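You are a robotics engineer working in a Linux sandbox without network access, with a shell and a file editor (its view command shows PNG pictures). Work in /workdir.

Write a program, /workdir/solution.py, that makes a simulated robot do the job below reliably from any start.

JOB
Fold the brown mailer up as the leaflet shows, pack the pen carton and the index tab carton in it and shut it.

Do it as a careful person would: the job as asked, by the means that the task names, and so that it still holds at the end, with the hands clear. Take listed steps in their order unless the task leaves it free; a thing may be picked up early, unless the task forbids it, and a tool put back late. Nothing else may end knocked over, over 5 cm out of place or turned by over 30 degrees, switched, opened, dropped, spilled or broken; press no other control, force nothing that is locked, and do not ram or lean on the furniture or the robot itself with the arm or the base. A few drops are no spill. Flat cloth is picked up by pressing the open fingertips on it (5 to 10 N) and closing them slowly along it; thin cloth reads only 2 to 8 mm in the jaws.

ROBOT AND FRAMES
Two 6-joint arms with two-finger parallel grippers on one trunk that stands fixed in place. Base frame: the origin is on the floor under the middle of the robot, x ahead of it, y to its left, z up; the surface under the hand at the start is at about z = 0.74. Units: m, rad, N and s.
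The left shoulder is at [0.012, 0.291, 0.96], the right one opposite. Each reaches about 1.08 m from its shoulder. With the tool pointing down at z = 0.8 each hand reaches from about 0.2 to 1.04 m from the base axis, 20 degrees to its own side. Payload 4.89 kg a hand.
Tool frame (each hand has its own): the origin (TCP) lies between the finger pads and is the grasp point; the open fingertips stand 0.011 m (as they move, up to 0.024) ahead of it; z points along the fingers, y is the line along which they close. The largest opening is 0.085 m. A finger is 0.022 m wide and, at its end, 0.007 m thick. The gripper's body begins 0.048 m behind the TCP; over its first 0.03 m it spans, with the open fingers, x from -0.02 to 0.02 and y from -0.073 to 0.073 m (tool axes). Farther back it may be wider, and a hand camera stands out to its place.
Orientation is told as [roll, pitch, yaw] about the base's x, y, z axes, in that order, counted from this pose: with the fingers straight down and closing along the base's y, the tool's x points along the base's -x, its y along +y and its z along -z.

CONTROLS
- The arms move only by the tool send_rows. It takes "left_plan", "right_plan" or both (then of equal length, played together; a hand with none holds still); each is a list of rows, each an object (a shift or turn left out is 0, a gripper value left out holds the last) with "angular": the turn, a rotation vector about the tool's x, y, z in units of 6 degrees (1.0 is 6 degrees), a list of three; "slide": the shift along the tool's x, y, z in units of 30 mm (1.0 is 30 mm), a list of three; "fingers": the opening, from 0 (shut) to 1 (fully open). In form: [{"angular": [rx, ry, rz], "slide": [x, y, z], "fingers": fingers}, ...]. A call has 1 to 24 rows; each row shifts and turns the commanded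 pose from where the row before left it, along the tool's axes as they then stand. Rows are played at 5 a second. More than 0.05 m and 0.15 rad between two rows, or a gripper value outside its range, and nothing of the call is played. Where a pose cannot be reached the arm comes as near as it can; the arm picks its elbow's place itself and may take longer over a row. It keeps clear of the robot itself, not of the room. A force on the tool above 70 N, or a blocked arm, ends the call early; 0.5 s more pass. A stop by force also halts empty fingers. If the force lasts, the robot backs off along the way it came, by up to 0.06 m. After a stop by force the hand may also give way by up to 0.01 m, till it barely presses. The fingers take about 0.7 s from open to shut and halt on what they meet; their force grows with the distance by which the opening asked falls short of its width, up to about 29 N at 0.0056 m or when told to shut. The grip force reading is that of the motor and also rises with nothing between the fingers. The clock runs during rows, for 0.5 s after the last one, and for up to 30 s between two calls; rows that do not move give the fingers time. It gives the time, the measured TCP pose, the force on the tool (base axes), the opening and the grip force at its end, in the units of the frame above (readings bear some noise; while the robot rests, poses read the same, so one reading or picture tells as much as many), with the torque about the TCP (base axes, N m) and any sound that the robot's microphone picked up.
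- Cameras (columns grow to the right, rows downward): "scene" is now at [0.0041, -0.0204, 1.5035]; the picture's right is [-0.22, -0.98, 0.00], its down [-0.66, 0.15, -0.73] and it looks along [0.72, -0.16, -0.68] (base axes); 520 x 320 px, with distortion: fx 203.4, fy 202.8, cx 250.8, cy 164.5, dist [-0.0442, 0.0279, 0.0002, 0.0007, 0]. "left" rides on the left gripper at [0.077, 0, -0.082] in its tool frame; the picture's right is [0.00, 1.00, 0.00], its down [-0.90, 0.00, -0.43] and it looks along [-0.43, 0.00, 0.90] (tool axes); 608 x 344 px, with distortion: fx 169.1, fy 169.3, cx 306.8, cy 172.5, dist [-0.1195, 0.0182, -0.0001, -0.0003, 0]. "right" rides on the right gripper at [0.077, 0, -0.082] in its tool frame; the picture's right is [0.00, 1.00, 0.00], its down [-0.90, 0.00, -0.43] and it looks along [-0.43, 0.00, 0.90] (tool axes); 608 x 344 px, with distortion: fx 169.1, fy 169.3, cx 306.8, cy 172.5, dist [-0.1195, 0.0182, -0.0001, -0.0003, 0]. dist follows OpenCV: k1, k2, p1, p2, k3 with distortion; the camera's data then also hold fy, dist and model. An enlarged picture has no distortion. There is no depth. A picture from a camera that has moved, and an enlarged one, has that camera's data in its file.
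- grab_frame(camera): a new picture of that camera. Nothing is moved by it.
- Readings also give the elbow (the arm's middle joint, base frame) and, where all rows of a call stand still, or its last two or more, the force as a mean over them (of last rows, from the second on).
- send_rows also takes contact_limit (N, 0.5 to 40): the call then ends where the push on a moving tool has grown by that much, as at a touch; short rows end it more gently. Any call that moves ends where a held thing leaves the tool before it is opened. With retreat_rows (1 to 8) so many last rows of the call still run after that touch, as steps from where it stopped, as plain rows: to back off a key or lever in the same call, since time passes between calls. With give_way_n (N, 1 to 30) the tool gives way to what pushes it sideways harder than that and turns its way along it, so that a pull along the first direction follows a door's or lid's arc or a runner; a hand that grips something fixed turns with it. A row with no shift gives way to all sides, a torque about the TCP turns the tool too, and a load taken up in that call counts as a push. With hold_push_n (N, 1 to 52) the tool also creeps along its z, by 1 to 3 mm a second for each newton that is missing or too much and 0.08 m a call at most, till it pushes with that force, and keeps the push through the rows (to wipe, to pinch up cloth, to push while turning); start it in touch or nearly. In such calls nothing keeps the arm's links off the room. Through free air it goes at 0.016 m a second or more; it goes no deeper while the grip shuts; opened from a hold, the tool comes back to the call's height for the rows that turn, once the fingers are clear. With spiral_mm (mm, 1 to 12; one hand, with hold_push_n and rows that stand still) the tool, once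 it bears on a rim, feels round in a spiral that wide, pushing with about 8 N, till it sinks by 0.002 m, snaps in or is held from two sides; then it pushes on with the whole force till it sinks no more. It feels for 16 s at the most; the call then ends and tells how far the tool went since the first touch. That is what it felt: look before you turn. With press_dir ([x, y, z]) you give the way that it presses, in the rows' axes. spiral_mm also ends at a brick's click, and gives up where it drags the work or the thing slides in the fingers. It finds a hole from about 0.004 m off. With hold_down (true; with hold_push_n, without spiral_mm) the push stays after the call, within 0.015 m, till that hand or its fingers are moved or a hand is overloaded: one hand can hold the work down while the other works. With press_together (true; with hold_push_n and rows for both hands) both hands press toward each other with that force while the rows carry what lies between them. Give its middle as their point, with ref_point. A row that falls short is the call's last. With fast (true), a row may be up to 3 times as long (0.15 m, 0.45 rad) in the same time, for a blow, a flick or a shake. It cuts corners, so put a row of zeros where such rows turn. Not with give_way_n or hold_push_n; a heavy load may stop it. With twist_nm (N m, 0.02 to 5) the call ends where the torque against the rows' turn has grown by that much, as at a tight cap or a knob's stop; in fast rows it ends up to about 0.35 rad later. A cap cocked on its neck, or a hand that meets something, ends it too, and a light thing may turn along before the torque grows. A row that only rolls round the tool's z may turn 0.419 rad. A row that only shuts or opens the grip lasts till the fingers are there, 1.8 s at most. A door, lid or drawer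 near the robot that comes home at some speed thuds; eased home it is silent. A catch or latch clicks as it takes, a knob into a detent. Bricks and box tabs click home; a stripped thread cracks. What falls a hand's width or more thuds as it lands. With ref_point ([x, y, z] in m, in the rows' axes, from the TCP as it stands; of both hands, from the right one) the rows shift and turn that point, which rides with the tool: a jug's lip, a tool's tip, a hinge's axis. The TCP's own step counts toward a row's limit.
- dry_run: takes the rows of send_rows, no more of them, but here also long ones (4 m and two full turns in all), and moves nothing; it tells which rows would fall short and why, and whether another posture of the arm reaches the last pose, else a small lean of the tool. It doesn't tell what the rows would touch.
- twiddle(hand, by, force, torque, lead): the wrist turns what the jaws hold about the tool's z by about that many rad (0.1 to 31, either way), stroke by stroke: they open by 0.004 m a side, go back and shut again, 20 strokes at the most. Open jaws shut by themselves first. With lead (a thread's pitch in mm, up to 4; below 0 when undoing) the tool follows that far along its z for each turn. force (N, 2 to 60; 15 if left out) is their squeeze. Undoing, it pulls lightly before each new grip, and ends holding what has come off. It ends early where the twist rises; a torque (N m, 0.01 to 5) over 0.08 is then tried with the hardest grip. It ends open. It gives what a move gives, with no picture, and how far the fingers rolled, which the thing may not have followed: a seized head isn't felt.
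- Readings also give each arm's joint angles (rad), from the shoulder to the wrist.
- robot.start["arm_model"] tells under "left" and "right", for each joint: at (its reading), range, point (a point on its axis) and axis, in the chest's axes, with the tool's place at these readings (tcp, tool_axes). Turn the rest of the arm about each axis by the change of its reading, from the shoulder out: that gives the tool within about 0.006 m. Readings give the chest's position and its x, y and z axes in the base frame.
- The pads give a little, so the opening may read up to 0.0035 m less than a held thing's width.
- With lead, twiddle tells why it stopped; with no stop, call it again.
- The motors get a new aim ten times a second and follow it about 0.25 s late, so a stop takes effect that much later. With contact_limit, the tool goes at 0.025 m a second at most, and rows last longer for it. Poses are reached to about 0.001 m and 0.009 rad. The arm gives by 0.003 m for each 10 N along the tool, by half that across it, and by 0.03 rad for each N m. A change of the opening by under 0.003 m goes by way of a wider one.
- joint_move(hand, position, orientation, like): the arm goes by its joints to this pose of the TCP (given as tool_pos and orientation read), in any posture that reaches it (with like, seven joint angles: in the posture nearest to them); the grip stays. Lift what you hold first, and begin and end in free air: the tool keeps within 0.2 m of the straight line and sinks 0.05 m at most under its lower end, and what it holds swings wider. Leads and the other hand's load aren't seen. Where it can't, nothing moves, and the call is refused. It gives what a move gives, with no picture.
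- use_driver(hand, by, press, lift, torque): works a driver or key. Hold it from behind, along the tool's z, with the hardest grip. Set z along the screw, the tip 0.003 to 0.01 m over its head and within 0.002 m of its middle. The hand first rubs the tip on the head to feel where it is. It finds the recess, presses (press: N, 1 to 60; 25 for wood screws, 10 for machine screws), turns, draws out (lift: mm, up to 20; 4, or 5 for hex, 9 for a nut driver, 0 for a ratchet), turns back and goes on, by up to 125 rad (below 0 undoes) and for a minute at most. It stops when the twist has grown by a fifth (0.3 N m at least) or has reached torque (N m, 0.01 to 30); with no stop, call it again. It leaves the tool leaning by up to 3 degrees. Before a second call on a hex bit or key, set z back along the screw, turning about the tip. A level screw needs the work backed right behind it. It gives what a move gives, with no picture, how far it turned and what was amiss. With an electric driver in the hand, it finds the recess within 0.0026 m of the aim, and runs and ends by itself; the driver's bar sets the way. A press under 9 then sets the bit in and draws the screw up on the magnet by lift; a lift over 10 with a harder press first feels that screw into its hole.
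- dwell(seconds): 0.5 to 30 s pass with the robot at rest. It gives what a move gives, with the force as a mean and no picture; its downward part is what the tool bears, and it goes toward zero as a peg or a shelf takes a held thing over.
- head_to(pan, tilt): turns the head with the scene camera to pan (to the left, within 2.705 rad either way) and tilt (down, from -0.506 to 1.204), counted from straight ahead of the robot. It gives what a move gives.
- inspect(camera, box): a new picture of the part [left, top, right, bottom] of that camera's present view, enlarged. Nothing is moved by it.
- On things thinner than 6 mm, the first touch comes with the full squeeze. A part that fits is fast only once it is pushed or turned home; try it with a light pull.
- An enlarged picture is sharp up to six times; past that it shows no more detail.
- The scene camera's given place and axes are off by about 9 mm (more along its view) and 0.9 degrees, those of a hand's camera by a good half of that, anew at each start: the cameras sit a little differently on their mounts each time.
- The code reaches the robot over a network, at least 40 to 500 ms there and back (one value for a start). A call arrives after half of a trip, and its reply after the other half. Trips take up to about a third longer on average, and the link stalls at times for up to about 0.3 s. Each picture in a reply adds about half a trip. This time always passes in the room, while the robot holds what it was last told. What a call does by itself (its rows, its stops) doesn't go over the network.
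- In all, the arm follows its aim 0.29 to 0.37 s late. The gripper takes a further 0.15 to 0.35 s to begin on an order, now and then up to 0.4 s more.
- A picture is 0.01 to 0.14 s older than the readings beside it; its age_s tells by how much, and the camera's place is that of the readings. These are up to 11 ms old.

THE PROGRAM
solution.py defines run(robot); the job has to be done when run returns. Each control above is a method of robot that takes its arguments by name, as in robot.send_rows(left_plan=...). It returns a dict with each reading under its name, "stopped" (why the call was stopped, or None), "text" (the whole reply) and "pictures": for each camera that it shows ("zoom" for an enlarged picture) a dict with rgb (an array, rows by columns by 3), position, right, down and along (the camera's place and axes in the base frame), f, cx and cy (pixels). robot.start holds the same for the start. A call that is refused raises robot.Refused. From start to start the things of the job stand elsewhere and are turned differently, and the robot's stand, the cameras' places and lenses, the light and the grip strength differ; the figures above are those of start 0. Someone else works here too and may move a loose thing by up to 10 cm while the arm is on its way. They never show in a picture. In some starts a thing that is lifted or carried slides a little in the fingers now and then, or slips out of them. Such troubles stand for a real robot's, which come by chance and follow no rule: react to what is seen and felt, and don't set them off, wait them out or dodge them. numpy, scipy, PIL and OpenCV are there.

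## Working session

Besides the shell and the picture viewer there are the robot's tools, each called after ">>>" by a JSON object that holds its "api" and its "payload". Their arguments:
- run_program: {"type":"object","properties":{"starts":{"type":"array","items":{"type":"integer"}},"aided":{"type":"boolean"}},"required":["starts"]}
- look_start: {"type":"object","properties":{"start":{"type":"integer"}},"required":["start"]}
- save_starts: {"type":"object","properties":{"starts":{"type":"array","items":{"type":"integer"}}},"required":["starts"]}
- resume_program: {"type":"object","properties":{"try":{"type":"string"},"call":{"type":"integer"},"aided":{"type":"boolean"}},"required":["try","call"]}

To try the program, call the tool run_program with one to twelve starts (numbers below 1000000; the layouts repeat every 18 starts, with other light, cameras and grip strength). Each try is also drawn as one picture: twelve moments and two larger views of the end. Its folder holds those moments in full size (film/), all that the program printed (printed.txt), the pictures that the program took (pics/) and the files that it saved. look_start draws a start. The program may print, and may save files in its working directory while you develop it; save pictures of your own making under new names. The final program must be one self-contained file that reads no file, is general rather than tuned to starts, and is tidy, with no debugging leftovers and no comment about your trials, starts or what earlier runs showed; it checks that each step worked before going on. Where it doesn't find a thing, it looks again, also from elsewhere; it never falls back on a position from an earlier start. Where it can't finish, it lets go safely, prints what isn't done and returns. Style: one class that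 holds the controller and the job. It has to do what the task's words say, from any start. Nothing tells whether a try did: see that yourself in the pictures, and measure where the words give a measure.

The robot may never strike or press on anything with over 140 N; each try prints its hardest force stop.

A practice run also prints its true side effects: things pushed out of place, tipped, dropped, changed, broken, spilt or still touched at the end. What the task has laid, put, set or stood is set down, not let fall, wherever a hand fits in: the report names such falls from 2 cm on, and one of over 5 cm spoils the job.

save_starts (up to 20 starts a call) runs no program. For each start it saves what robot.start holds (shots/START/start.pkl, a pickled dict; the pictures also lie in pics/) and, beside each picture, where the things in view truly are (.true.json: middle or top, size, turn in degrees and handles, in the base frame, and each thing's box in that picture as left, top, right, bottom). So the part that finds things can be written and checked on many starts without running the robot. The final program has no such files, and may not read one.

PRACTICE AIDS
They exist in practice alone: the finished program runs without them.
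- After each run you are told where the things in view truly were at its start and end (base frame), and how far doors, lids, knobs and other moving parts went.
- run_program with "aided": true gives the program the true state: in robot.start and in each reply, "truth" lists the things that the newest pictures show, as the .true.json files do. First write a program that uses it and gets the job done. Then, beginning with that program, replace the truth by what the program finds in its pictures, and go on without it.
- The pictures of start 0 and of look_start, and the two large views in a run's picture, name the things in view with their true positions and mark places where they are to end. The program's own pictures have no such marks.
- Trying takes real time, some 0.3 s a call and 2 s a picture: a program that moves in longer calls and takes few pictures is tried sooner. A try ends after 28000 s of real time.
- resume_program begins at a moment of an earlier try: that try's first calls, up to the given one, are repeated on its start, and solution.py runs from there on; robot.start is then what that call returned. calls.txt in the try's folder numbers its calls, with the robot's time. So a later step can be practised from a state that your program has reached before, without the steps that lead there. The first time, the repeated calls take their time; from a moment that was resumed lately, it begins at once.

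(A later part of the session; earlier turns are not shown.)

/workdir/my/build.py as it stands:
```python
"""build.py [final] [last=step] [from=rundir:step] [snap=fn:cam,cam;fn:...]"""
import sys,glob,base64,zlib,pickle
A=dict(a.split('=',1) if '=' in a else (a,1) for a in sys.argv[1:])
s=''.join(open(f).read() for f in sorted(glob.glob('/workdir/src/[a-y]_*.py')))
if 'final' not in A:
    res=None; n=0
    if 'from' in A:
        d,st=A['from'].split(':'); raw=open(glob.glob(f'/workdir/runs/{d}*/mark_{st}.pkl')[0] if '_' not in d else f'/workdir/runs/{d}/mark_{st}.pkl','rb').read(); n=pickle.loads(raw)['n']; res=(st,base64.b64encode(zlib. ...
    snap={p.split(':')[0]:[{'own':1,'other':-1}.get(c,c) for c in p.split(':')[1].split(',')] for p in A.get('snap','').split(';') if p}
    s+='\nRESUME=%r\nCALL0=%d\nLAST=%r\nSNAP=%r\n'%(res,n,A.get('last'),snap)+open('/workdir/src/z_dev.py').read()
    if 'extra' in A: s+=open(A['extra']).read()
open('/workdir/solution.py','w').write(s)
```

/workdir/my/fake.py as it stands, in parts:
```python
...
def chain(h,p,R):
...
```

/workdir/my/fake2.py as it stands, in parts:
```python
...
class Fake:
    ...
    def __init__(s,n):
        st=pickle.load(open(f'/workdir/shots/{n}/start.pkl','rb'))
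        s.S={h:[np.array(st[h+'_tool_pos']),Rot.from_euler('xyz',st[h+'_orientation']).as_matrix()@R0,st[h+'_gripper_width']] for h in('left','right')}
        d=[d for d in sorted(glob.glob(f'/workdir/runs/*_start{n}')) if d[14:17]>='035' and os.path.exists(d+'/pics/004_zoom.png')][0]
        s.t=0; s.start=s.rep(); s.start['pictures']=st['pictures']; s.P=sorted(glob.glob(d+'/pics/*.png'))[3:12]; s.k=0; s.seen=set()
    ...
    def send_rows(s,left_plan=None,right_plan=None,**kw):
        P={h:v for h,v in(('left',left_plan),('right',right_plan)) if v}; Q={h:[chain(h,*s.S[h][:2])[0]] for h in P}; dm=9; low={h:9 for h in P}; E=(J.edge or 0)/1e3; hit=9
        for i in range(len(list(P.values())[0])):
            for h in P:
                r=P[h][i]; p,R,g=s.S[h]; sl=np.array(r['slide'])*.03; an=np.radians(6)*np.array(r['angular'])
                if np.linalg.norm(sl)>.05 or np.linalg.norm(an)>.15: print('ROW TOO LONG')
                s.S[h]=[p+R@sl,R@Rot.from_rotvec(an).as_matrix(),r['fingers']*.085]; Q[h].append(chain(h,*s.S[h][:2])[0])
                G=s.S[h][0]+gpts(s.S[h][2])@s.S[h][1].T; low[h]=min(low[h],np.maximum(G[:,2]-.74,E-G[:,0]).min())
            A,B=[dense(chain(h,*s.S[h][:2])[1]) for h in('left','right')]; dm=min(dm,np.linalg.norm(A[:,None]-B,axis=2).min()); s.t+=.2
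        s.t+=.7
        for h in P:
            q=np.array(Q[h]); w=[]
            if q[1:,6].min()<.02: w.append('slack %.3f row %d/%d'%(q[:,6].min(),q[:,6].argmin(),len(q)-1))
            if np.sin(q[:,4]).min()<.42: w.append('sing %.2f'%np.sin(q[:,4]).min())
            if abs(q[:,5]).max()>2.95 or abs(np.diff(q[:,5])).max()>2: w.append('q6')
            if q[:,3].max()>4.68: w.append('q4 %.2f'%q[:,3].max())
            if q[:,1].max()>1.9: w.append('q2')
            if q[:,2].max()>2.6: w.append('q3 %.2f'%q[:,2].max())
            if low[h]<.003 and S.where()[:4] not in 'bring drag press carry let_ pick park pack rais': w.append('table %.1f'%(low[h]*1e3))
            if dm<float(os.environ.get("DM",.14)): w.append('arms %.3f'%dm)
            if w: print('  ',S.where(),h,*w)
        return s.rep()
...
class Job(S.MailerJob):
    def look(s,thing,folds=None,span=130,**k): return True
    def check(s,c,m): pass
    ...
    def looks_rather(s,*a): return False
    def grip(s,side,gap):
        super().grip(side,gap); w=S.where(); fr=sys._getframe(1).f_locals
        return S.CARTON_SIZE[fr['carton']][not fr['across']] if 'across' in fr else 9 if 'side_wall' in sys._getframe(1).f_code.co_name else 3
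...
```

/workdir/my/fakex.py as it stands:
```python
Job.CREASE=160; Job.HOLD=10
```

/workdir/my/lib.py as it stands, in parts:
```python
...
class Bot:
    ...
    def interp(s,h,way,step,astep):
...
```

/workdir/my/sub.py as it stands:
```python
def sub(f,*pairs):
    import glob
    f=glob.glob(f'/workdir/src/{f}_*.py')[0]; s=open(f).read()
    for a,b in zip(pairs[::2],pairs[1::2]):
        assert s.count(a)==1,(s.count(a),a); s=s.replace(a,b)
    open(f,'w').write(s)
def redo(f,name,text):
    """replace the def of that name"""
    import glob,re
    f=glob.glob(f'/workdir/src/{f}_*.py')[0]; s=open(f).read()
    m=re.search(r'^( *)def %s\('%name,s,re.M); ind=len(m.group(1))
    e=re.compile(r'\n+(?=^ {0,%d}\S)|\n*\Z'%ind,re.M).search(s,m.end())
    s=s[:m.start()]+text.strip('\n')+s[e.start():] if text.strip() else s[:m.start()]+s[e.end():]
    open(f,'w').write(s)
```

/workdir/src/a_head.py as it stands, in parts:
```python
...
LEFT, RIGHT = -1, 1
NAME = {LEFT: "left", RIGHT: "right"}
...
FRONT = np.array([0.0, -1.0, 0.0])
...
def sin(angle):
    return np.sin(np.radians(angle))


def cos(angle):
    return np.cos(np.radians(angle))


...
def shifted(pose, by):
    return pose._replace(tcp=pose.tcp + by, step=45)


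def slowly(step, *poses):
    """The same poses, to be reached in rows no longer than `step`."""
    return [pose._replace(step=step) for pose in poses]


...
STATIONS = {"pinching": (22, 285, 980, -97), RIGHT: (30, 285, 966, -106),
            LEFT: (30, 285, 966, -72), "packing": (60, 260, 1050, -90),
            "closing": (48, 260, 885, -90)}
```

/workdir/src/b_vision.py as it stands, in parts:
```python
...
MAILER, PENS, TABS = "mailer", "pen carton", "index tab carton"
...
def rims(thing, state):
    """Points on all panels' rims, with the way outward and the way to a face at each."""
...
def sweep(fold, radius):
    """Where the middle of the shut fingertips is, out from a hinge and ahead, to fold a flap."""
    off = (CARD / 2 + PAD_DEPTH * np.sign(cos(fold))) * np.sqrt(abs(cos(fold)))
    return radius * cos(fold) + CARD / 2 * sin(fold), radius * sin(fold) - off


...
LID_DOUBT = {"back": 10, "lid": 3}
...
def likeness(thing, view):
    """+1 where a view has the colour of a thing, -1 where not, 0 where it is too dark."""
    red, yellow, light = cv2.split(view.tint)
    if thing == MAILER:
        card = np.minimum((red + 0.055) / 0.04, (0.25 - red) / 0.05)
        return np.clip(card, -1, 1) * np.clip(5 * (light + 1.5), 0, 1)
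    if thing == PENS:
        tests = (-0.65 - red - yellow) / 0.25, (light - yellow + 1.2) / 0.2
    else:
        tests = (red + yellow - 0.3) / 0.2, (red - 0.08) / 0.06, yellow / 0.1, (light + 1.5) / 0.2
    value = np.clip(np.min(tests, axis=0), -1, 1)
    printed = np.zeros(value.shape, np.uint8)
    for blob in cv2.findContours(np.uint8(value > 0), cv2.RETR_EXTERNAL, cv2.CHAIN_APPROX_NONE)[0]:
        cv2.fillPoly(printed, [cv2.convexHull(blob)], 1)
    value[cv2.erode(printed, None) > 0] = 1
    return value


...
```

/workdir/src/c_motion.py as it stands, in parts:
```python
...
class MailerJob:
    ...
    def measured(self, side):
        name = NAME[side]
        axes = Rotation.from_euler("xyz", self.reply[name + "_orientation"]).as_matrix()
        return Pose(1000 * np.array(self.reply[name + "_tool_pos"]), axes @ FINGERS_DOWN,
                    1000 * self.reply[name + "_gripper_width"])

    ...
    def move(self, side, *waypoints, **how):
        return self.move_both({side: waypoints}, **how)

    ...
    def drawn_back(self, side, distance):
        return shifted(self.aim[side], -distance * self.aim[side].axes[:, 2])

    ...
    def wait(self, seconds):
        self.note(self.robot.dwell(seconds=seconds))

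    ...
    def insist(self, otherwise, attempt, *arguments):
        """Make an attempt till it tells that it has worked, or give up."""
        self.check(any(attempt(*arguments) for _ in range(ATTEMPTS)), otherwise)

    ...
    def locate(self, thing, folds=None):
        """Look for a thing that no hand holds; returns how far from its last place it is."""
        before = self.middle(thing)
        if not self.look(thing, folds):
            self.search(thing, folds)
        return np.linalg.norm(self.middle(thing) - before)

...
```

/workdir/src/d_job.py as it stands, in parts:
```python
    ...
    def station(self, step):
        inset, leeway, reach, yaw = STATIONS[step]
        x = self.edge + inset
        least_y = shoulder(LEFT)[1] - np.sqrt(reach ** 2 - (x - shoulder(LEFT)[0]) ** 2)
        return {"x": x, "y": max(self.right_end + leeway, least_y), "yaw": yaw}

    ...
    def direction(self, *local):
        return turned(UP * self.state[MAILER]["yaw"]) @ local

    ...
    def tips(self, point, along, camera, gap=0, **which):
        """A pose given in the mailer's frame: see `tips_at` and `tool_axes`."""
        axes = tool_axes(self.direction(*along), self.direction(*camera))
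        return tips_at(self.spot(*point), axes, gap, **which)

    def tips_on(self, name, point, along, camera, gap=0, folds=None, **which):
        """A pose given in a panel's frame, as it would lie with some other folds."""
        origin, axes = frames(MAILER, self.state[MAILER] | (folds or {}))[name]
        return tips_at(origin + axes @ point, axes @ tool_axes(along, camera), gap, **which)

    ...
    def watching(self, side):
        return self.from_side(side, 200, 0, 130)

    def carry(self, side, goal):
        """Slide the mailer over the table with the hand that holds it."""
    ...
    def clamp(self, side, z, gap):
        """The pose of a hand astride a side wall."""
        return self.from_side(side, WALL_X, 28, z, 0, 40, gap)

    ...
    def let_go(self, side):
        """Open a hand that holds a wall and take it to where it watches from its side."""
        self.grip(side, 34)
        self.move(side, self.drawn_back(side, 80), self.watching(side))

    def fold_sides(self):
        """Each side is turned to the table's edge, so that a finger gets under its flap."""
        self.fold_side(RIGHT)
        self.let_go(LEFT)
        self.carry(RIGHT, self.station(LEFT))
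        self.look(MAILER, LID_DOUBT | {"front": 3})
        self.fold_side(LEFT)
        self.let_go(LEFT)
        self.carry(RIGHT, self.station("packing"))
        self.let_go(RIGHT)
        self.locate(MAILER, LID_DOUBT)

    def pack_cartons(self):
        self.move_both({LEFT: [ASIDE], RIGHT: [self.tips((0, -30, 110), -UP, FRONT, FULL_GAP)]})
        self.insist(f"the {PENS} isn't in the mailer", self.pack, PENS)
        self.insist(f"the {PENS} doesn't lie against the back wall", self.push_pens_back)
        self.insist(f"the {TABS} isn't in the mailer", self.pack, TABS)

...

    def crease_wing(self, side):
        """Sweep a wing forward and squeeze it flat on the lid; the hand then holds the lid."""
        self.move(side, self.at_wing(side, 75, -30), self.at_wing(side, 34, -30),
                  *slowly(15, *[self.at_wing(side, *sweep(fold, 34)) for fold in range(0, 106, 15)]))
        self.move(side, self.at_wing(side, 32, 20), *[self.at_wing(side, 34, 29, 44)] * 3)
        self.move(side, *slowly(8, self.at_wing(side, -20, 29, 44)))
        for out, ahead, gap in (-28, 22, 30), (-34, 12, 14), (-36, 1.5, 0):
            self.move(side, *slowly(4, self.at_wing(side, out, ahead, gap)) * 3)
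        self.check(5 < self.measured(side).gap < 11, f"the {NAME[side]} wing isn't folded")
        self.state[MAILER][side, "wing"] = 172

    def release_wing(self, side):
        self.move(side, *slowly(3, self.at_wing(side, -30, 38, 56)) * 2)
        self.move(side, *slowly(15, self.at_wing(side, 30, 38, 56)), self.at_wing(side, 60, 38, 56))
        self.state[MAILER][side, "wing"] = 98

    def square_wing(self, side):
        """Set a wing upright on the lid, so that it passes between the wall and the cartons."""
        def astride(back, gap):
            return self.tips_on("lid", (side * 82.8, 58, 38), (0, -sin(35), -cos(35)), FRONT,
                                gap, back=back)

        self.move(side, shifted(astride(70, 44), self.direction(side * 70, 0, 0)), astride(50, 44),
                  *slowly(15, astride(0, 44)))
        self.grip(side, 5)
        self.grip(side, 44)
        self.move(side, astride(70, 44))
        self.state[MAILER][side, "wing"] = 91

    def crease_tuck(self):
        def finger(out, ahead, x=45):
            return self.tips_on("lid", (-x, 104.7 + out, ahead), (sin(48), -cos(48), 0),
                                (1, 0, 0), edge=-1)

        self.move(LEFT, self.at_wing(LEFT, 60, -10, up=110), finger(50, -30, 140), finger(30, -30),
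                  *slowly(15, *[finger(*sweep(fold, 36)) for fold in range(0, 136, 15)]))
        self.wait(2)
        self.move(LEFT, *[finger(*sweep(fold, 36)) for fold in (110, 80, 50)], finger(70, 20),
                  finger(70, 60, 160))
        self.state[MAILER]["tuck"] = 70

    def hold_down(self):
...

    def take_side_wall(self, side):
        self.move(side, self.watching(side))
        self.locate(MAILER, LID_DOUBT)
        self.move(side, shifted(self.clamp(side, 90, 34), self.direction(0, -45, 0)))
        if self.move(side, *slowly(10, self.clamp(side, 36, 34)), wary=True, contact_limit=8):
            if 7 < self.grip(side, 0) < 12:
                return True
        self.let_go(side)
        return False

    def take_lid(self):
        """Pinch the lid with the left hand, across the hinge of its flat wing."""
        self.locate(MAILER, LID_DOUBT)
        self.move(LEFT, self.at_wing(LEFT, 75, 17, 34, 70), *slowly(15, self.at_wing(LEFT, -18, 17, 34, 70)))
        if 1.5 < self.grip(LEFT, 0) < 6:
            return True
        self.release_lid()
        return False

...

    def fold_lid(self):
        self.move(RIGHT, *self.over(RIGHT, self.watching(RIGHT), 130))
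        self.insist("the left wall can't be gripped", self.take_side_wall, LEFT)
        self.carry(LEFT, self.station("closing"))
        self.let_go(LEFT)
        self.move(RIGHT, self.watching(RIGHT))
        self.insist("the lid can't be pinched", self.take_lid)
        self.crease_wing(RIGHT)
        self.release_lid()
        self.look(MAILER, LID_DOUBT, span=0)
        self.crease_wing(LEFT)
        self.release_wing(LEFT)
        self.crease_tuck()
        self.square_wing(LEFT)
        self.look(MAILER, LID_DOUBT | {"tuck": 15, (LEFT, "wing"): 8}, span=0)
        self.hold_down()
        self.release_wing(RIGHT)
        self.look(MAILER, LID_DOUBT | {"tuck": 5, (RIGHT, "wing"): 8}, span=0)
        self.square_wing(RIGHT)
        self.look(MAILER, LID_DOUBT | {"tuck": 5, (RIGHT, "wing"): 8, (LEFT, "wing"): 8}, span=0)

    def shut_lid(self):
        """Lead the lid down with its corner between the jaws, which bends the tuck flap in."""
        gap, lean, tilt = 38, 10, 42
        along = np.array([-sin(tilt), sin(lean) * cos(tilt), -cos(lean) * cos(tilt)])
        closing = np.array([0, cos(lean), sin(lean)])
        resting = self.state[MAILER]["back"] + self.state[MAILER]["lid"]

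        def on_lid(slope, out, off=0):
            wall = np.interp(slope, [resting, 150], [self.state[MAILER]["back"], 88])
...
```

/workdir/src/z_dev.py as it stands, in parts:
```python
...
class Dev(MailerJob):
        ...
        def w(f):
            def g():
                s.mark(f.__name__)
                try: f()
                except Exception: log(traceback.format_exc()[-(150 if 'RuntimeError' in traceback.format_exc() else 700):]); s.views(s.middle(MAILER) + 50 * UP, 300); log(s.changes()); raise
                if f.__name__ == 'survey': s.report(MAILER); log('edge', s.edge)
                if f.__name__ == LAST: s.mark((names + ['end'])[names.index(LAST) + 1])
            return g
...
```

```bash
cd /workdir && cat > /tmp/e2.py <<'EOF'
from sub import *
sub('b','''        tests = (red + yellow - 0.3) / 0.2, (red - 0.08) / 0.06, yellow / 0.1, (light + 1.5) / 0.2''',
'''        shaded_card = np.clip(0.15 - 0.15 * light, 0.12, 0.27)
        tests = ((red + yellow - 0.3) / 0.2, (red - shaded_card) / 0.06, yellow / 0.1,
                 (light + 1.5) / 0.2)''')
sub('a','"packing": (60, 260, 1050, -90)','"packing": (75, 145, 1300, -90)','"closing": (48, 260, 885, -90)','"closing": (55, 260, 885, -90)')
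sub('d','''        self.let_go(RIGHT)
        self.locate(MAILER, LID_DOUBT)
''','''        self.grip(RIGHT, 34)
        self.move(RIGHT, self.drawn_back(RIGHT, 80))
''','''FULL_GAP)]})
        self.insist(f"the {PENS} isn't''','''FULL_GAP)]})
        self.locate(MAILER, LID_DOUBT)
        self.insist(f"the {PENS} isn't''')
redo('d','at_wing','''
    def at_lid(self, side, out, ahead, gap):
        """A pose with the front pad `ahead` of the lid, and `out` beyond a wing's hinge."""
        return self.tips_on("lid", (side * (82.5 + out), 68, ahead - gap / 2),
                            (-side * sin(50), -cos(50), 0), FRONT, gap, edge=-1)

    def on_wing(self, side, fold, gap=0, back=0, radius=28):
        """The pose of a hand that has a wing, at a fold, between its jaws."""
        return self.tips_on((side, "wing"), (side * radius, 58, 0), (-side * cos(35), -sin(35), 0),
                            FRONT, gap, {(side, "wing"): fold}, back=back)

    def pinch_wing(self, side):
        self.move(side, self.on_wing(side, 0, 36, 70))
        self.look(MAILER, LID_DOUBT, span=0)
        self.move(side, self.on_wing(side, 0, 36, 45), *slowly(20, self.on_wing(side, 0, 36)))
        if 1.5 < self.grip(side, 0) < 5:
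            return True
        self.grip(side, 36)
        return False
''')
redo('d','crease_wing','''
    def crease_wing(self, side):
        """Swing a wing forward and squeeze it flat on the lid; the hand then holds the lid."""
        self.insist(f"the {NAME[side]} wing can't be pinched", self.pinch_wing, side)
        self.move(side, *[self.on_wing(side, fold) for fold in range(8, 105, 8)])
        self.move(side, *[self.on_wing(side, fold) for fold in range(96, 47, -8)])
        self.grip(side, 24)
        self.move(side, self.on_wing(side, 48, 24, 50), self.at_lid(side, 80, 14, 44))
        self.move(side, self.at_lid(side, 40, 14, 44),
                  *slowly(8, *[self.at_lid(side, *place, 44) for place in ((26, 14), (12, 29), (-20, 29))]))
        for out, ahead, gap in (-28, 22, 30), (-34, 12, 14), (-36, 1.5, 0):
            self.move(side, *slowly(4, self.at_lid(side, out, ahead, gap)) * 3)
        self.check(5 < self.measured(side).gap < 11, f"the {NAME[side]} wing isn't folded")
        self.state[MAILER][side, "wing"] = 172
''')
redo('d','release_wing','''
    def release_wing(self, side):
        self.move(side, *slowly(3, self.at_lid(side, -30, 38, 56)) * 2)
        self.move(side, *slowly(15, self.at_lid(side, 30, 38, 56)), self.at_lid(side, 60, 38, 56))
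        self.state[MAILER][side, "wing"] = 98
''')
redo('d','square_wing','''
    def square_wing(self, side):
        """Set a wing upright on the lid, so that it passes between the wall and the cartons."""
        def astride(back):
            return self.on_wing(side, 89.5, 44, back, radius=38)

        self.move(side, shifted(astride(70), self.direction(side * 70, 0, 0)), astride(50),
                  *slowly(15, astride(0)))
        self.grip(side, 5)
        self.grip(side, 44)
        self.move(side, astride(70))
        self.state[MAILER][side, "wing"] = 91
        self.look(MAILER, LID_DOUBT | {"tuck": 10, (side, "wing"): 8}, span=0)
        return 85 < self.state[MAILER][side, "wing"] < 98
''')
redo('d','crease_tuck','''
    def crease_tuck(self):
        """Fold the tuck flap no farther than it must go, for its spring holds the lid shut."""
        def finger(out, ahead, x=45):
            return self.tips_on("lid", (-x, 104.7 + out, ahead), (sin(48), -cos(48), 0), FRONT, edge=1)

        self.move(LEFT, finger(50, -30, 140), finger(36, -30),
                  *slowly(15, *[finger(*sweep(fold, 40)) for fold in range(0, 111, 11)]))
        self.move(LEFT, *[finger(*sweep(fold, 40)) for fold in (85, 60, 35)], finger(75, 10),
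                  finger(75, 60, 160))
        self.state[MAILER]["tuck"] = 52
''')
redo('d','take_lid','');redo('d','release_lid','')
redo('d','take_side_wall','''
    def take_side_wall(self, side):
        def above():
            return shifted(self.clamp(side, 95, 34), self.direction(0, -50, 0))

        self.move(side, above())
        self.locate(MAILER, LID_DOUBT)
        self.move(side, above())
        if self.move(side, *slowly(10, self.clamp(side, 36, 34)), wary=True, contact_limit=8):
            if 7 < self.grip(side, 0) < 12:
                return True
        self.grip(side, 34)
        return False
''')
redo('d','fold_lid','''
    def fold_lid(self):
        self.insist("the right wall can't be gripped", self.take_side_wall, RIGHT)
        self.carry(RIGHT, self.station("closing"))
        self.move(LEFT, self.watching(LEFT))
        self.insist("the left wall can't be gripped", self.take_side_wall, LEFT)
        self.let_go(RIGHT)
        self.crease_wing(RIGHT)
        self.let_go(LEFT)
        self.crease_wing(LEFT)
        self.release_wing(LEFT)
        self.crease_tuck()
        self.insist("the left wing isn't square", self.square_wing, LEFT)
        self.check(not self.looks_rather({"tuck": 0}), "the tuck flap isn't folded")
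        self.hold_down()
        self.release_wing(RIGHT)
        self.look(MAILER, LID_DOUBT | {"tuck": 5, (RIGHT, "wing"): 8}, span=0)
        self.insist("the right wing isn't square", self.square_wing, RIGHT)
''')
redo('d','shut_lid','''
    def lead_lid_down(self):
        """Lead the lid with its corner between the jaws, so that the front one bends the tuck in."""
        gap, back = 38, self.state[MAILER]["back"]
        resting = back + self.state[MAILER]["lid"]

        def lean_at(slope):
            return min(10, slope - 100)

        def on_lid(slope, out, off=0):
            wall, lean = np.interp(slope, [resting, 150], [back, 88]), lean_at(slope)
            along = np.array([-sin(42), sin(lean) * cos(42), -cos(lean) * cos(42)])
            closing = np.array([0, cos(lean), sin(lean)])
            point = np.array([0, 53.9 + 60.8 * cos(wall) + out * cos(slope) + (1.5 + off) * sin(slope),
                              1.5 + 60.8 * sin(wall) + out * sin(slope) - (1.5 + off) * cos(slope)])
            return self.tips(point - closing * gap / 2, along, np.cross(closing, along), gap, edge=-1)

        def on_corner(slope):
            tuck = np.interp(slope, [110, 150, 160], [106, 104, 101])
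            short = gap * sin(slope + tuck - lean_at(slope)) / -sin(tuck)
            return on_lid(slope, 104.7 + 1.5 * sin(tuck / 2) / cos(tuck / 2) - short)

        arc = [shifted(on_corner(resting - 3), self.direction(*by)) for by in [
            (150, 0, 70), (0, 25, 65), (0, 22, 33), (0, 11, 28), (0, 3, 19), (0, 0, 10), (0, 0, 0)]]
        self.move(RIGHT, shifted(self.aim[RIGHT], self.direction(70, 0, 0)), *arc[:3])
        self.move(RIGHT, *slowly(8, *arc[3:]))
        self.move(RIGHT, *slowly(10, *map(on_corner, np.linspace(resting, 160, 11))))
        self.move(RIGHT, *slowly(6, *[on_lid(slope, 91) for slope in (165, 172, 176, 180, 184)]))
        self.wait(15)
        self.move(RIGHT, *slowly(4, on_lid(175, 91)), on_lid(170, 88, 60), self.watching(RIGHT))

    def shut_lid(self):
        self.lead_lid_down()
        self.move(LEFT, self.drawn_back(LEFT, 60), self.watching(LEFT))
        self.state[MAILER] |= {"back": 90, "lid": 90, "tuck": 90}
        self.wait(5)
        self.locate(MAILER, {"back": 3, "lid": 10, "tuck": 5})
        self.check(self.state[MAILER]["lid"] + self.state[MAILER]["back"] > 175, "the lid doesn't stay down")
''')
EOF
PYTHONPATH=my python /tmp/e2.py && python - <<'EOF'
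s=open('/workdir/my/fake2.py').read()
s=s.replace("and os.path.exists(d+'/pics/004_zoom.png')][0]","and len(glob.glob(d+'/pics/00[45]_zoom.png')) and len(glob.glob(d+'/pics/*.png'))>=12][0]")
s=s.replace("hit=9\n","hit={h:9 for h in P}; M=J.state.get(S.MAILER,{}); rim=S.rims(S.MAILER,M)[0]/1e3 if 'back' in M else np.zeros((1,3))\n")
s=s.replace("                G=s.S[h][0]","                hit[h]=min(hit[h],np.linalg.norm(np.vstack([np.linspace(a,b,20) for c in [chain(h,*s.S[h][:2])[1]] for a,b in zip(c[:3],c[1:4])])[:,None]-rim,axis=2).min())\n                G=s.S[h][0]")
s=s.replace("            if w: print","            if hit[h]<.1: w.append('LID %.0f'%(hit[h]*1e3))\n            if w: print").replace("pack rais'","pack rais lowe'")
open('/workdir/my/fake2.py','w').write(s)
EOF
python my/build.py && ls runs | grep -E "^0(3[5-9]|4)" | sed 's/.*start//' | sort -nu | xargs -P4 -n1 python my/fake2.py 2>&1 | cut -c1-170
```

```text
start 1
   push_pens_back:970 right LID 84
   lower:943 right LID 95
   pack:959 right LID 95
   crease_wing:1238 right arms 0.121
  edge 589.5 -695 t 417 parki(68,-249,-42)(70,-60,-42) push(104,-352,-81) push(104,-361,-97) dragm(30,-387,-97) dragp(288,-157,-63)
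start 4
   push_pens_back:970 right LID 84
   lower:943 right LID 95
   pack:959 right LID 95
   crease_wing:1238 right arms 0.121
  edge 690.5 -700 t 409 parkp(134,-59,44)(120,-35,-16) push(73,-389,-97) dragm(27,-319,-97) dragi(160,-80,78)
start 2
   push_pens_back:970 right LID 84
   lower:943 right LID 95
   pack:959 right LID 95
   crease_wing:1238 right arms 0.121
  edge 589.5 -600 t 408 push(234,-304,-122) dragm(126,-312,-122) push(86,-321,-97) dragm(28,-316,-97) dragi(206,19,46)
start 0
   bring_to_edge:836 right slack 0.019 row 8/8
   drag:853 right slack 0.019 row 1/24
   push_pens_back:970 right LID 84
   lower:943 right LID 95
   pack:959 right LID 95
   crease_wing:1238 right arms 0.121
  edge 639.5 -595 t 439 dragm(161,-351,74) push(184,-395,44) dragm(149,-373,44) push(146,-423,14) dragm(124,-334,14) push(53,-399,-46) dragm(108,-373,-46) push(27,-354,-9
start 7
   push_pens_back:970 right LID 84
   lower:943 right LID 95
   pack:959 right LID 95
   crease_wing:1238 right arms 0.121
  edge 588.5 -630 t 406 parkp(133,-102,-52)(142,-95,-22) push(106,-435,-97) dragm(32,-356,-97) dragi(257,-82,4)
start 5
   push_pens_back:970 right LID 84
   drag:853 right LID 86
   lower:943 right LID 95
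   pack:959 right LID 95
   crease_wing:1238 right arms 0.121
  edge 687.0 -695 t 407 parkp(162,-65,43)(133,-40,-17) push(125,-337,-97) dragm(32,-317,-97) dragi(209,-196,-81)
start 8
   bring_to_edge:836 right slack 0.020 row 10/24
   push_pens_back:970 right LID 84
   lower:943 right LID 95
   pack:959 right LID 95
   crease_wing:1238 right arms 0.121
  edge 590.0 -645 t 413 parkp(131,-125,-80)(140,-70,-20) push(54,-421,-120) dragm(65,-366,-120) push(69,-354,-97) dragm(27,-359,-97)
start 11
   push_pens_back:970 right LID 84
   lower:943 right LID 95
   pack:959 right LID 95
   crease_wing:1238 right arms 0.121
  edge 588.5 -695 t 397 push(122,-398,-97) dragm(32,-392,-97) dragi(279,-128,21)
start 12
   push_pens_back:970 right LID 84
   lower:943 right LID 95
   pack:959 right LID 95
   crease_wing:1238 right arms 0.121
  edge 588.5 -645 t 395 parkp(329,-194,3)(192,-30,3) dragm(51,-374,-85) dragm(25,-361,-85)
start 13
   push_pens_back:970 right LID 84
   lower:943 right LID 95
   pack:959 right LID 95
   crease_wing:1238 right arms 0.121
  edge 590.5 -600 t 396 dragm(159,-315,-38) push(65,-300,-97) dragm(26,-314,-97) dragi(207,19,-45)
start 14
   push_pens_back:970 right LID 84
   lower:943 right LID 95
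   pack:959 right LID 95
   crease_wing:1238 right arms 0.121
  edge 688.0 -650 t 406 dragm(107,-364,-62) push(53,-344,-97) dragm(25,-316,-97) dragp(138,-43,-79) dragi(182,-131,-87)
start 15
   push_pens_back:970 right LID 84
   drag:853 right LID 96
   lower:943 right LID 95
   pack:959 right LID 95
   crease_wing:1238 right arms 0.121
  edge 639.5 -600 t 385 dragm(32,-313,-108) dragi(221,-102,-44)
```

```bash
cd /workdir && PYTHONPATH=my python - <<'EOF'
from sub import *
sub('d','self.on_wing(side, fold) for fold in range(8, 105, 8)','self.on_wing(side, fold) for fold in range(8, 97, 8)','range(96, 47, -8)','range(88, 39, -8)','self.on_wing(side, 48, 24, 50)','self.on_wing(side, 40, 24, 50)')
EOF
sed -i 's/if hit\[h\]<.1:/if hit[h]<.083:/' my/fake2.py; python my/build.py
```

```text
(no output)
```

>>> {"api": "run_program", "payload": {"starts": [4,8,11,15], "aided": true}}

```text
start 4: the program ran to its end; ended at 616 s after 343 calls; force stops 0; side effects: none; picture: runs/042_start4/film.png
truly, at the start (base frame, m): brown mailer middle [0.796, -0.406, 0.741], turned -74.0 degrees; pen carton middle [0.823, -0.06, 0.749], turned -136.0 degrees; brown mailer inside top [0.8, -0.405, 0.743], turned -74.0 degrees; index tab carton middle [0.941, -0.034, 0.749], turned -101.0 degrees; brown mailer left front ear middle [0.685, -0.319, 0.741], turned to -0.0 degrees (shut 90.0, open 0.0); brown mailer front wall middle [0.715, -0.429, 0.741], turned to -0.0 degrees (shut 90.0, open 0.0); figure six block middle [0.78, 0.082, 0.765], turned -93.0 degrees; figure two block middle [0.77, 0.172, 0.765], turned -84.0 degrees; brown mailer left outer wall middle [0.763, -0.286, 0.741], turned to -0.0 degrees (shut 90.0, open 0.0); brown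 mailer left wall top middle [0.753, -0.254, 0.741], turned to 0.0 degrees (shut 90.0, open 0.0); brown mailer right front ear middle [0.748, -0.538, 0.741], turned to -0.0 degrees (shut 90.0, open 0.0); brown mailer left inner wall middle [0.744, -0.222, 0.741], turned to 0.0 degrees (shut 90.0, open 0.0); word block middle [0.77, 0.282, 0.765], turned -92.0 degrees
truly, at the end (base frame, m): brown mailer middle [0.743, -0.144, 0.741], turned -96.0 degrees; figure two block middle [0.77, 0.172, 0.765], turned -84.0 degrees; figure six block middle [0.78, 0.082, 0.765], turned -93.0 degrees; word block middle [0.77, 0.282, 0.765], turned -92.0 degrees; brown mailer right wall top middle [0.733, -0.234, 0.803], turned to 82.4 degrees (shut 90.0, open 0.0); figure three block middle [0.89, 0.057, 0.765], turned -85.0 degrees; brown mailer left wall top middle [0.752, -0.055, 0.803], turned to 78.9 degrees (shut 90.0, open 0.0); brown mailer right lid wing middle [0.732, -0.225, 0.787], turned to 90.9 degrees (shut 90.0, open 0.0); brown mailer right outer wall middle [0.733, -0.237, 0.772], turned to 89.6 degrees (shut 90.0, open 0.0); brown mailer left lid wing middle [0.748, -0.063, 0.787], turned to 91.0 degrees (shut 90.0, open 0.0); brown mailer right inner wall middle [0.734, -0.23, 0.773], turned to 96.8 degrees (shut 90.0, open 0.0); brown mailer left outer wall middle [0.752, -0.051, 0.772], turned to 89.6 degrees (shut 90.0, open 0.0); brown mailer left front ear middle [0.718, -0.051, 0.773], turned to 89.4 degrees (shut 90.0, open 0.0); brown mailer left inner wall middle [0.751, -0.058, 0.774], turned to 100.3 degrees (shut 90.0, open 0.0); sign foot middle [0.9, 0.28, 0.771], turned -90.0 degrees; grooved post middle [1.0, 0.101, 0.798], turned -180.0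 degrees
truly, parts that move: brown mailer left front ear turns from 90 (shut) to 0 (open) degrees: -0 at the start, -0 to 151.3 on the way, 89.4 at the end; brown mailer front wall turns from 90 (shut) to 0 (open) degrees: -0 at the start, -3.2 to 103.2 on the way, 82.9 at the end; brown mailer left outer wall turns from 90 (shut) to 0 (open) degrees: -0 at the start, -0 to 90.4 on the way, 89.6 at the end; brown mailer left wall top turns from 90 (shut) to 0 (open) degrees: 0 at the start, 0 to 90.4 on the way, 78.9 at the end; brown mailer right front ear turns from 90 (shut) to 0 (open) degrees: -0 at the start, -0 to 151.4 on the way, 89.6 at the end; brown mailer left inner wall turns from 90 (shut) to 0 (open) degrees: 0 at the start, 0 to 110.1 on the way, 100.3 at the end; brown mailer back wall turns from 90 (shut) to 0 (open) degrees: -0 at the start, -0.3 to 147 on the way, 91.2 at the end; brown mailer left back ear turns from 90 (shut) to 0 (open) degrees: 0 at the start, -27.9 to 165.3 on the way, 89.7 at the end
Stopped: the lid doesn't stay down. Not done: shutting the lid.

start 8: the program ran to its end; ended at 187 s after 106 calls; force stops 0; side effects: none; picture: runs/042_start8/film.png
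truly, at the start (base frame, m): brown mailer middle [0.789, -0.335, 0.741], turned -180.0 degrees; pen carton middle [0.721, -0.124, 0.749], turned -80.0 degrees; brown mailer inside top [0.789, -0.339, 0.743], turned -180.0 degrees; index tab carton middle [0.902, -0.12, 0.749], turned -4.0 degrees; brown mailer right inner wall middle [0.598, -0.335, 0.741], turned to -0.0 degrees (shut 90.0, open 0.0); figure six block middle [0.68, 0.132, 0.765], turned -93.0 degrees; brown mailer right wall top middle [0.631, -0.335, 0.741], turned to -0.0 degrees (shut 90.0, open 0.0); brown mailer right outer wall middle [0.665, -0.335, 0.741], turned to -0.0 degrees (shut 90.0, open 0.0); figure two block middle [0.67, 0.222, 0.765], turned -84.0 degrees; brown mailer right back ear middle [0.675, -0.418, 0.741], turned to 0.0 degrees (shut 90.0, open 0.0); figure three block middle [0.79, 0.107, 0.765], turned -85.0 degrees; brown mailer right front ear middle [0.675, -0.252, 0.741], turned to -0.0 degrees (shut 90.0, open 0.0); brown mailer right lid wing middle [0.685, -0.503, 0.741], turned to 0.0 degrees (shut 90.0, open 0.0); grooved post middle [0.9, 0.099, 0.798], turned -180.0 degrees; word block middle [0.67, 0.332, 0.765], turned -92.0 degrees
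truly, at the end (base frame, m): brown mailer middle [0.621, -0.354, 0.741], turned -103.0 degrees; pen carton middle [0.732, -0.068, 0.749], turned 160.0 degrees; brown mailer inside top [0.625, -0.355, 0.743], turned -103.0 degrees; index tab carton middle [0.902, -0.12, 0.749], turned -4.0 degrees; brown mailer left front ear middle [0.566, -0.225, 0.742], turned to 0.8 degrees (shut 90.0, open 0.0); brown mailer right inner wall middle [0.578, -0.54, 0.742], turned to 0.0 degrees (shut 90.0, open 0.0); brown mailer right lid wing middle [0.688, -0.477, 0.816], turned to -0.3 degrees (shut 90.0, open 0.0); brown mailer right wall top middle [0.586, -0.508, 0.742], turned to 0.0 degrees (shut 90.0, open 0.0); brown mailer front wall middle [0.539, -0.335, 0.742], turned to 1.1 degrees (shut 90.0, open 0.0); brown mailer right back ear middle [0.674, -0.483, 0.753], turned to 0.0 degrees (shut 90.0, open 0.0); brown mailer left wall top middle [0.657, -0.2, 0.742], turned to -0.1 degrees (shut 90.0, open 0.0); brown mailer left inner wall middle [0.664, -0.168, 0.742], turned to 0.0 degrees (shut 90.0, open 0.0); brown mailer right outer wall middle [0.593, -0.475, 0.742], turned to 0.1 degrees (shut 90.0, open 0.0); brown mailer left outer wall middle [0.649, -0.233, 0.742], turned to 0.4 degrees (shut 90.0, open 0.0); brown mailer right front ear middle [0.515, -0.446, 0.742], turned to 0.0 degrees (shut 90.0, open 0.0); brown mailer tuck flap middle [0.694, -0.371, 0.892], turned to -15.9 degrees (shut 90.0, open 0.0)
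truly, parts that move: brown mailer right inner wall turns from 90 (shut) to 0 (open) degrees: -0 at the start, -0 to -0 on the way, 0 at the end; brown mailer right wall top turns from 90 (shut) to 0 (open) degrees: -0 at the start, -0 to -0 on the way, 0 at the end; brown mailer right outer wall turns from 90 (shut) to 0 (open) degrees: -0 at the start, -0.1 to 0.1 on the way, 0.1 at the end; brown mailer right back ear turns from 90 (shut) to 0 (open) degrees: 0 at the start, 0 to 0 on the way, 0 at the end; brown mailer right front ear turns from 90 (shut) to 0 (open) degrees: -0 at the start, -0 to -0 on the way, 0 at the end; brown mailer right lid wing turns from 90 (shut) to 0 (open) degrees: 0 at the start, -4.9 to 0 on the way, -0.3 at the end; brown mailer back wall turns from 90 (shut) to 0 (open) degrees: -0 at the start, -0.8 to 55.4 on the way, 23.8 at the end; brown mailer left outer wall turns from 90 (shut) to 0 (open) degrees: -0 at the start, -0 to 0.4 on the way, 0.4 at the end
Stopped: the back wall doesn't stand. Not done: folding the back wall, folding the front wall, folding the side walls, packing the cartons, folding the lid's flaps, shutting the lid.

start 11: the program ran to its end; ended at 533 s after 321 calls; force stops 0; side effects: none; picture: runs/042_start11/film.png
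truly, at the start (base frame, m): brown mailer middle [0.783, -0.419, 0.741], turned -51.0 degrees; pen carton middle [0.778, -0.088, 0.749], turned 3.0 degrees; brown mailer inside top [0.786, -0.416, 0.743], turned -51.0 degrees; index tab carton middle [0.933, -0.111, 0.749], turned 23.0 degrees; figure six block middle [0.68, 0.082, 0.765], turned -93.0 degrees; figure two block middle [0.67, 0.172, 0.765], turned -84.0 degrees; figure three block middle [0.79, 0.057, 0.765], turned -85.0 degrees; brown mailer left front ear middle [0.647, -0.382, 0.741], turned to -0.0 degrees (shut 90.0, open 0.0); word block middle [0.67, 0.282, 0.765], turned -92.0 degrees; grooved post middle [0.9, 0.049, 0.798], turned -180.0 degrees; brown mailer left inner wall middle [0.663, -0.27, 0.741], turned to 0.0 degrees (shut 90.0, open 0.0); brown mailer front wall middle [0.718, -0.472, 0.741], turned to 0.0 degrees (shut 90.0, open 0.0); brown mailer left wall top middle [0.684, -0.296, 0.741], turned to 0.0 degrees (shut 90.0, open 0.0)
truly, at the end (base frame, m): brown mailer middle [0.628, -0.247, 0.741], turned -99.0 degrees; brown mailer right wall top middle [0.614, -0.336, 0.803], turned to 80.7 degrees (shut 90.0, open 0.0); brown mailer left wall top middle [0.643, -0.158, 0.803], turned to 79.6 degrees (shut 90.0, open 0.0); brown mailer right outer wall middle [0.613, -0.34, 0.772], turned to 89.6 degrees (shut 90.0, open 0.0); figure six block middle [0.68, 0.082, 0.765], turned -93.0 degrees; brown mailer right inner wall middle [0.614, -0.333, 0.774], turned to 98.5 degrees (shut 90.0, open 0.0); brown mailer left outer wall middle [0.643, -0.155, 0.772], turned to 89.6 degrees (shut 90.0, open 0.0); brown mailer left front ear middle [0.609, -0.153, 0.773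], turned to 89.9 degrees (shut 90.0, open 0.0); brown mailer left inner wall middle [0.642, -0.162, 0.774], turned to 99.6 degrees (shut 90.0, open 0.0); brown mailer right front ear middle [0.58, -0.331, 0.773], turned to 89.9 degrees (shut 90.0, open 0.0); brown mailer left lid wing middle [0.642, -0.168, 0.778], turned to 92.9 degrees (shut 90.0, open 0.0); figure three block middle [0.79, 0.057, 0.765], turned -85.0 degrees; brown mailer lid middle [0.628, -0.247, 0.8], turned to 91.3 degrees (shut 90.0, open 0.0); figure two block middle [0.67, 0.172, 0.765], turned -84.0 degrees; brown mailer back wall middle [0.681, -0.256, 0.772], turned to 91.3 degrees (shut 90.0, open 0.0); brown mailer tuck flap middle [0.577, -0.239, 0.771], turned to 88.1 degrees (shut 90.0, open 0.0)
truly, parts that move: brown mailer left front ear turns from 90 (shut) to 0 (open) degrees: -0 at the start, -0 to 154.3 on the way, 89.9 at the end; brown mailer left inner wall turns from 90 (shut) to 0 (open) degrees: 0 at the start, 0 to 107.9 on the way, 99.6 at the end; brown mailer front wall turns from 90 (shut) to 0 (open) degrees: 0 at the start, -2.7 to 103.5 on the way, 82.7 at the end; brown mailer left wall top turns from 90 (shut) to 0 (open) degrees: 0 at the start, 0 to 89.3 on the way, 79.6 at the end; brown mailer back wall turns from 90 (shut) to 0 (open) degrees: -0 at the start, -1.4 to 147 on the way, 91.3 at the end; brown mailer left back ear turns from 90 (shut) to 0 (open) degrees: 0 at the start, -27.9 to 162.1 on the way, 89.5 at the end; brown mailer lid turns from 90 (shut) to 0 (open) degrees: -0 at the start, -1.9 to 91.3 on the way, 91.3 at the end; brown mailer left lid wing turns from 90 (shut) to 0 (open) degrees: 0 at the start, 0 to 172 on the way, 92.9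 at the end

start 15: the program ran to its end; ended at 509 s after 312 calls; force stops 0; side effects: none; picture: runs/042_start15/film.png
truly, at the start (base frame, m): brown mailer middle [0.764, -0.293, 0.741], turned -108.0 degrees; pen carton middle [0.763, 0.042, 0.749], turned -60.0 degrees; brown mailer inside top [0.768, -0.294, 0.743], turned -108.0 degrees; index tab carton middle [0.953, -0.076, 0.749], turned 137.0 degrees; brown mailer right inner wall middle [0.705, -0.475, 0.741], turned to 0.0 degrees (shut 90.0, open 0.0); brown mailer right wall top middle [0.716, -0.443, 0.741], turned to 0.0 degrees (shut 90.0, open 0.0); brown mailer right front ear middle [0.65, -0.376, 0.741], turned to -0.0 degrees (shut 90.0, open 0.0); brown mailer right outer wall middle [0.726, -0.411, 0.741], turned to -0.0 degrees (shut 90.0, open 0.0); brown mailer right back ear middle [0.808, -0.426, 0.741], turned to 0.0 degrees (shut 90.0, open 0.0); figure six block middle [0.73, 0.182, 0.765], turned -93.0 degrees; brown mailer front wall middle [0.684, -0.267, 0.741], turned to 0.0 degrees (shut 90.0, open 0.0); figure two block middle [0.72, 0.272, 0.765], turned -84.0 degrees; brown mailer right lid wing middle [0.892, -0.443, 0.741], turned to 0.0 degrees (shut 90.0, open 0.0); brown mailer back wall middle [0.844, -0.318, 0.741], turned to -0.0 degrees (shut 90.0, open 0.0); figure three block middle [0.84, 0.157, 0.765], turned -85.0 degrees; brown mailer lid middle [0.923, -0.344, 0.741], turned to -0.0 degrees (shut 90.0, open 0.0)
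truly, at the end (base frame, m): brown mailer middle [0.695, -0.194, 0.741], turned -91.0 degrees; brown mailer right wall top middle [0.693, -0.285, 0.803], turned to 80.5 degrees (shut 90.0, open 0.0); brown mailer left wall top middle [0.698, -0.104, 0.803], turned to 80.9 degrees (shut 90.0, open 0.0); brown mailer right outer wall middle [0.693, -0.288, 0.772], turned to 89.6 degrees (shut 90.0, open 0.0); brown mailer left outer wall middle [0.698, -0.101, 0.772], turned to 89.6 degrees (shut 90.0, open 0.0); brown mailer right inner wall middle [0.693, -0.281, 0.774], turned to 98.8 degrees (shut 90.0, open 0.0); brown mailer left inner wall middle [0.697, -0.108, 0.774], turned to 98.4 degrees (shut 90.0, open 0.0); brown mailer left front ear middle [0.664, -0.104, 0.773], turned to 89.8 degrees (shut 90.0, open 0.0); brown mailer left lid wing middle [0.698, -0.113, 0.778], turned to 90.9 degrees (shut 90.0, open 0.0); brown mailer right front ear middle [0.659, -0.284, 0.773], turned to 89.7 degrees (shut 90.0, open 0.0); figure six block middle [0.73, 0.182, 0.765], turned -93.0 degrees; figure three block middle [0.84, 0.157, 0.765], turned -85.0 degrees; brown mailer lid middle [0.696, -0.194, 0.8], turned to 91.3 degrees (shut 90.0, open 0.0); brown mailer back wall middle [0.749, -0.196, 0.772], turned to 91.2 degrees (shut 90.0, open 0.0); brown mailer tuck flap middle [0.644, -0.193, 0.771], turned to 88.1 degrees (shut 90.0, open 0.0); brown mailer front wall middle [0.638, -0.193, 0.771], turned to 82.9 degrees (shut 90.0, open 0.0)
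truly, parts that move: brown mailer right inner wall turns from 90 (shut) to 0 (open) degrees: 0 at the start, 0 to 100.7 on the way, 98.8 at the end; brown mailer right wall top turns from 90 (shut) to 0 (open) degrees: 0 at the start, 0 to 97.7 on the way, 80.5 at the end; brown mailer right front ear turns from 90 (shut) to 0 (open) degrees: -0 at the start, -0 to 152.3 on the way, 89.7 at the end; brown mailer right outer wall turns from 90 (shut) to 0 (open) degrees: -0 at the start, -0 to 90.4 on the way, 89.6 at the end; brown mailer right back ear turns from 90 (shut) to 0 (open) degrees: 0 at the start, -36 to 159.7 on the way, 89.5 at the end; brown mailer front wall turns from 90 (shut) to 0 (open) degrees: 0 at the start, -3.3 to 101.3 on the way, 82.9 at the end; brown mailer right lid wing turns from 90 (shut) to 0 (open) degrees: 0 at the start, -0.3 to 172 on the way, 90.5 at the end; brown mailer back wall turns from 90 (shut) to 0 (open) degrees: -0 at the start, -0.4 to 148.8 on the way, 91.2 at the end
```

```bash
cd /workdir && my/L 042_start8 "slip_finger.*mai" | head -22; my/L 042_start4 "MARK fold_lid" | grep -vE "take_side|let_go|pinch_wing.* w"
```

```text
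 SEE[84] slip_finger_under_lid:1068 mai ok 486/860 (620,-360,-106) err 1.0 -1.4 0.2 tilt1 | 
[85 130s] slip_finger_under_lid:1069 L F1 w3 R e1,-4,-1 F1 w0 fw=-3 
[86 131s] slip_finger_under_lid:1071 R e0,-3,-1 F1 w0 
[87 133s] slip_finger_under_lid:1072 L F0 w3 bw=2 fw=2 
[88 134s] slip_finger_under_lid:1073 L F1 w36 
[89 136s] slip_finger_under_lid:1074 L F1 w36 
[90 140s] raise_back_wall:1082 L e-1,-0,9 F20 w44 bw=6 l=4 
[91 146s] raise_back_wall:1085 L e-0,1,9 F19 w44 R e3,-1,6 F10 w0 bw=48 l=137 llw=-3 tf=-7 
[92 148s] raise_back_wall:1086 L e-0,2,9 F19 w44 R e3,-3,10 F18 w0 rlw=-4 bw=55 l=139 llw=-8 tf=-32 
[94 168s] raise_back_wall:1089 L e-1,1,9 F21 w44 R e2,-1,-1 F1 w0 rlw=-0 bw=24 l=85 
[95 173s] raise_back_wall:1091 L e-3,1,-2 F0 w36 R e2,-2,1 F1 w0 
 SEE[99] raise_back_wall:1094 mai ok 205/568 (621,-355,-103) err 0.0 -0.9 -0.1 back=72(24) lid=-9(85) | 
^^^^^^^^^^^^^^^^^^^^^^^^^^^^^^^^
 File "solution.py", line 623, in check
 raise RuntimeError(otherwise)
RuntimeError: the back wall doesn't stand


[104 182s] give_up:640 R F1 w0 
[105 184s] give_up:639 L F0 w56 
[106 186s] give_up:640 L F1 w56 tf=-16 
END real 199
MARK fold_lid call 245 real 442
[254 432s] carry:1013 R F1 w10 
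[255 435s] fold_lid:1304 L F0 w0 
 SEE[270] pinch_wing:1228 mai ok 394/612 (747,-144,-89) err 1.3 -1.0 0.5 back=83(84) lid=2(0) | 
[273 464s] crease_wing:1238 R F1 w3 rlw=96 
[274 467s] crease_wing:1239 R F2 w3 rlw=40 
[275 468s] crease_wing:1240 R F0 w24 
[276 471s] crease_wing:1241 R F1 w44 
[277 474s] crease_wing:1242 R F2 w44 rlw=124 
[278 475s] crease_wing:1245 R F1 w31 l=-2 rlw=139 
[279 477s] crease_wing:1245 R F1 w15 rlw=160 
[280 478s] crease_wing:1245 R F2 w8 l=0 rlw=172 
 SEE[287] pinch_wing:1228 mai ok 512/736 (749,-142,-89) err 0.6 -0.1 0.6 back=82(83) lid=3(1) | 
[290 496s] crease_wing:1238 L F1 w4 llw=96 
[291 498s] crease_wing:1239 L F2 w4 llw=41 
[292 499s] crease_wing:1240 L F1 w24 
[293 502s] crease_wing:1241 L F0 w44 
[294 505s] crease_wing:1242 L F2 w44 llw=126 
[295 507s] crease_wing:1245 L F2 w30 llw=142 
[296 508s] crease_wing:1245 L F2 w14 llw=162 
[297 510s] crease_wing:1245 L F3 w8 llw=172 
[298 512s] release_wing:1250 L F1 w56 llw=128 
[299 514s] release_wing:1251 L F1 w56 llw=94 
[300 518s] crease_tuck:1273 L e1,-1,5 F9 w0 l=6 tf=104 
[301 520s] crease_tuck:1275 L e2,-2,-1 F1 w0 l=0 tf=53 
[302 525s] square_wing:1259 L F1 w44 
[303 526s] square_wing:1261 L F0 w4 llw=91 
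[304 528s] square_wing:1262 L F1 w45 
[305 529s] square_wing:1263 L F1 w45 
 SEE[309] square_wing:1265 mai ok 372/639 (749,-140,-90) err -0.4 -0.6 0.3 back=81(83) lid=5(0) tuck=49(53) wing=93(91) | 
[310 538s] hold_down:1284 L e2,-0,6 F12 w51 
[311 540s] release_wing:1250 L e2,-0,6 F12 w51 R F1 w56 rlw=130 
[312 542s] release_wing:1251 L e2,0,6 F12 w51 R F1 w56 l=-1 rlw=104 
 SEE[316] fold_lid:1316 mai ok 341/487 (750,-141,-90) err 0.6 -0.4 0.3 back=83(83) lid=0(-1) tuck=51(53) wing=98(104) | 
[317 549s] square_wing:1259 L e2,-0,6 F12 w51 R F1 w44 
[318 551s] square_wing:1261 L e2,-0,6 F12 w51 R F1 w6 rlw=91 
[319 552s] square_wing:1262 L e2,-0,6 F11 w51 R F1 w44 
[320 554s] square_wing:1263 L e2,0,6 F10 w51 R e-2,1,-1 F1 w44 
 SEE[324] square_wing:1265 mai ok 342/491 (750,-141,-91) err 0.9 -0.7 -0.0 back=83(83) lid=-1(-1) tuck=53(52) wing=93(91) | 
MARK shut_lid call 324 real 607
[325 563s] lead_lid_down:1342 L e2,0,6 F11 w51 R F0 w38 
[326 565s] lead_lid_down:1343 L e2,0,6 F11 w51 R e2,-1,2 F5 w39 l=2 tf=99 
[327 570s] lead_lid_down:1344 L e2,0,6 F10 w51 R e1,-2,3 F8 w40 l=68 
[328 571s] lead_lid_down:1345 R e18,-3,31 F2 w38 fw=83 stopped in row 4 (right hand): the held thing left the tool; the commanded pose is now the meas
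[329 575s] lead_lid_down:1345 L e-1,-0,6 F11 w52 R e0,1,13 F30 w41 l=82 tf=95 
[331 596s] lead_lid_down:1347 L e-0,-0,5 F12 w52 R F1 w0 bw=91 
[332 599s] shut_lid:1351 L F1 w0 
 SEE[337] shut_lid:1354 mai ok 423/480 (743,-144,-96) err 0.6 -0.1 0.1 back=90(91) lid=81(81) tuck=86(95) | 
^^^^^^^^^^^^^^^^^^^^^^^^^^^^^^^^^^
 File "solution.py", line 623, in check
 raise RuntimeError(otherwise)
RuntimeError: the lid doesn't stay down


[342 613s] give_up:640 L F1 w0 
[343 616s] give_up:640 R F1 w0 
END real 665
```

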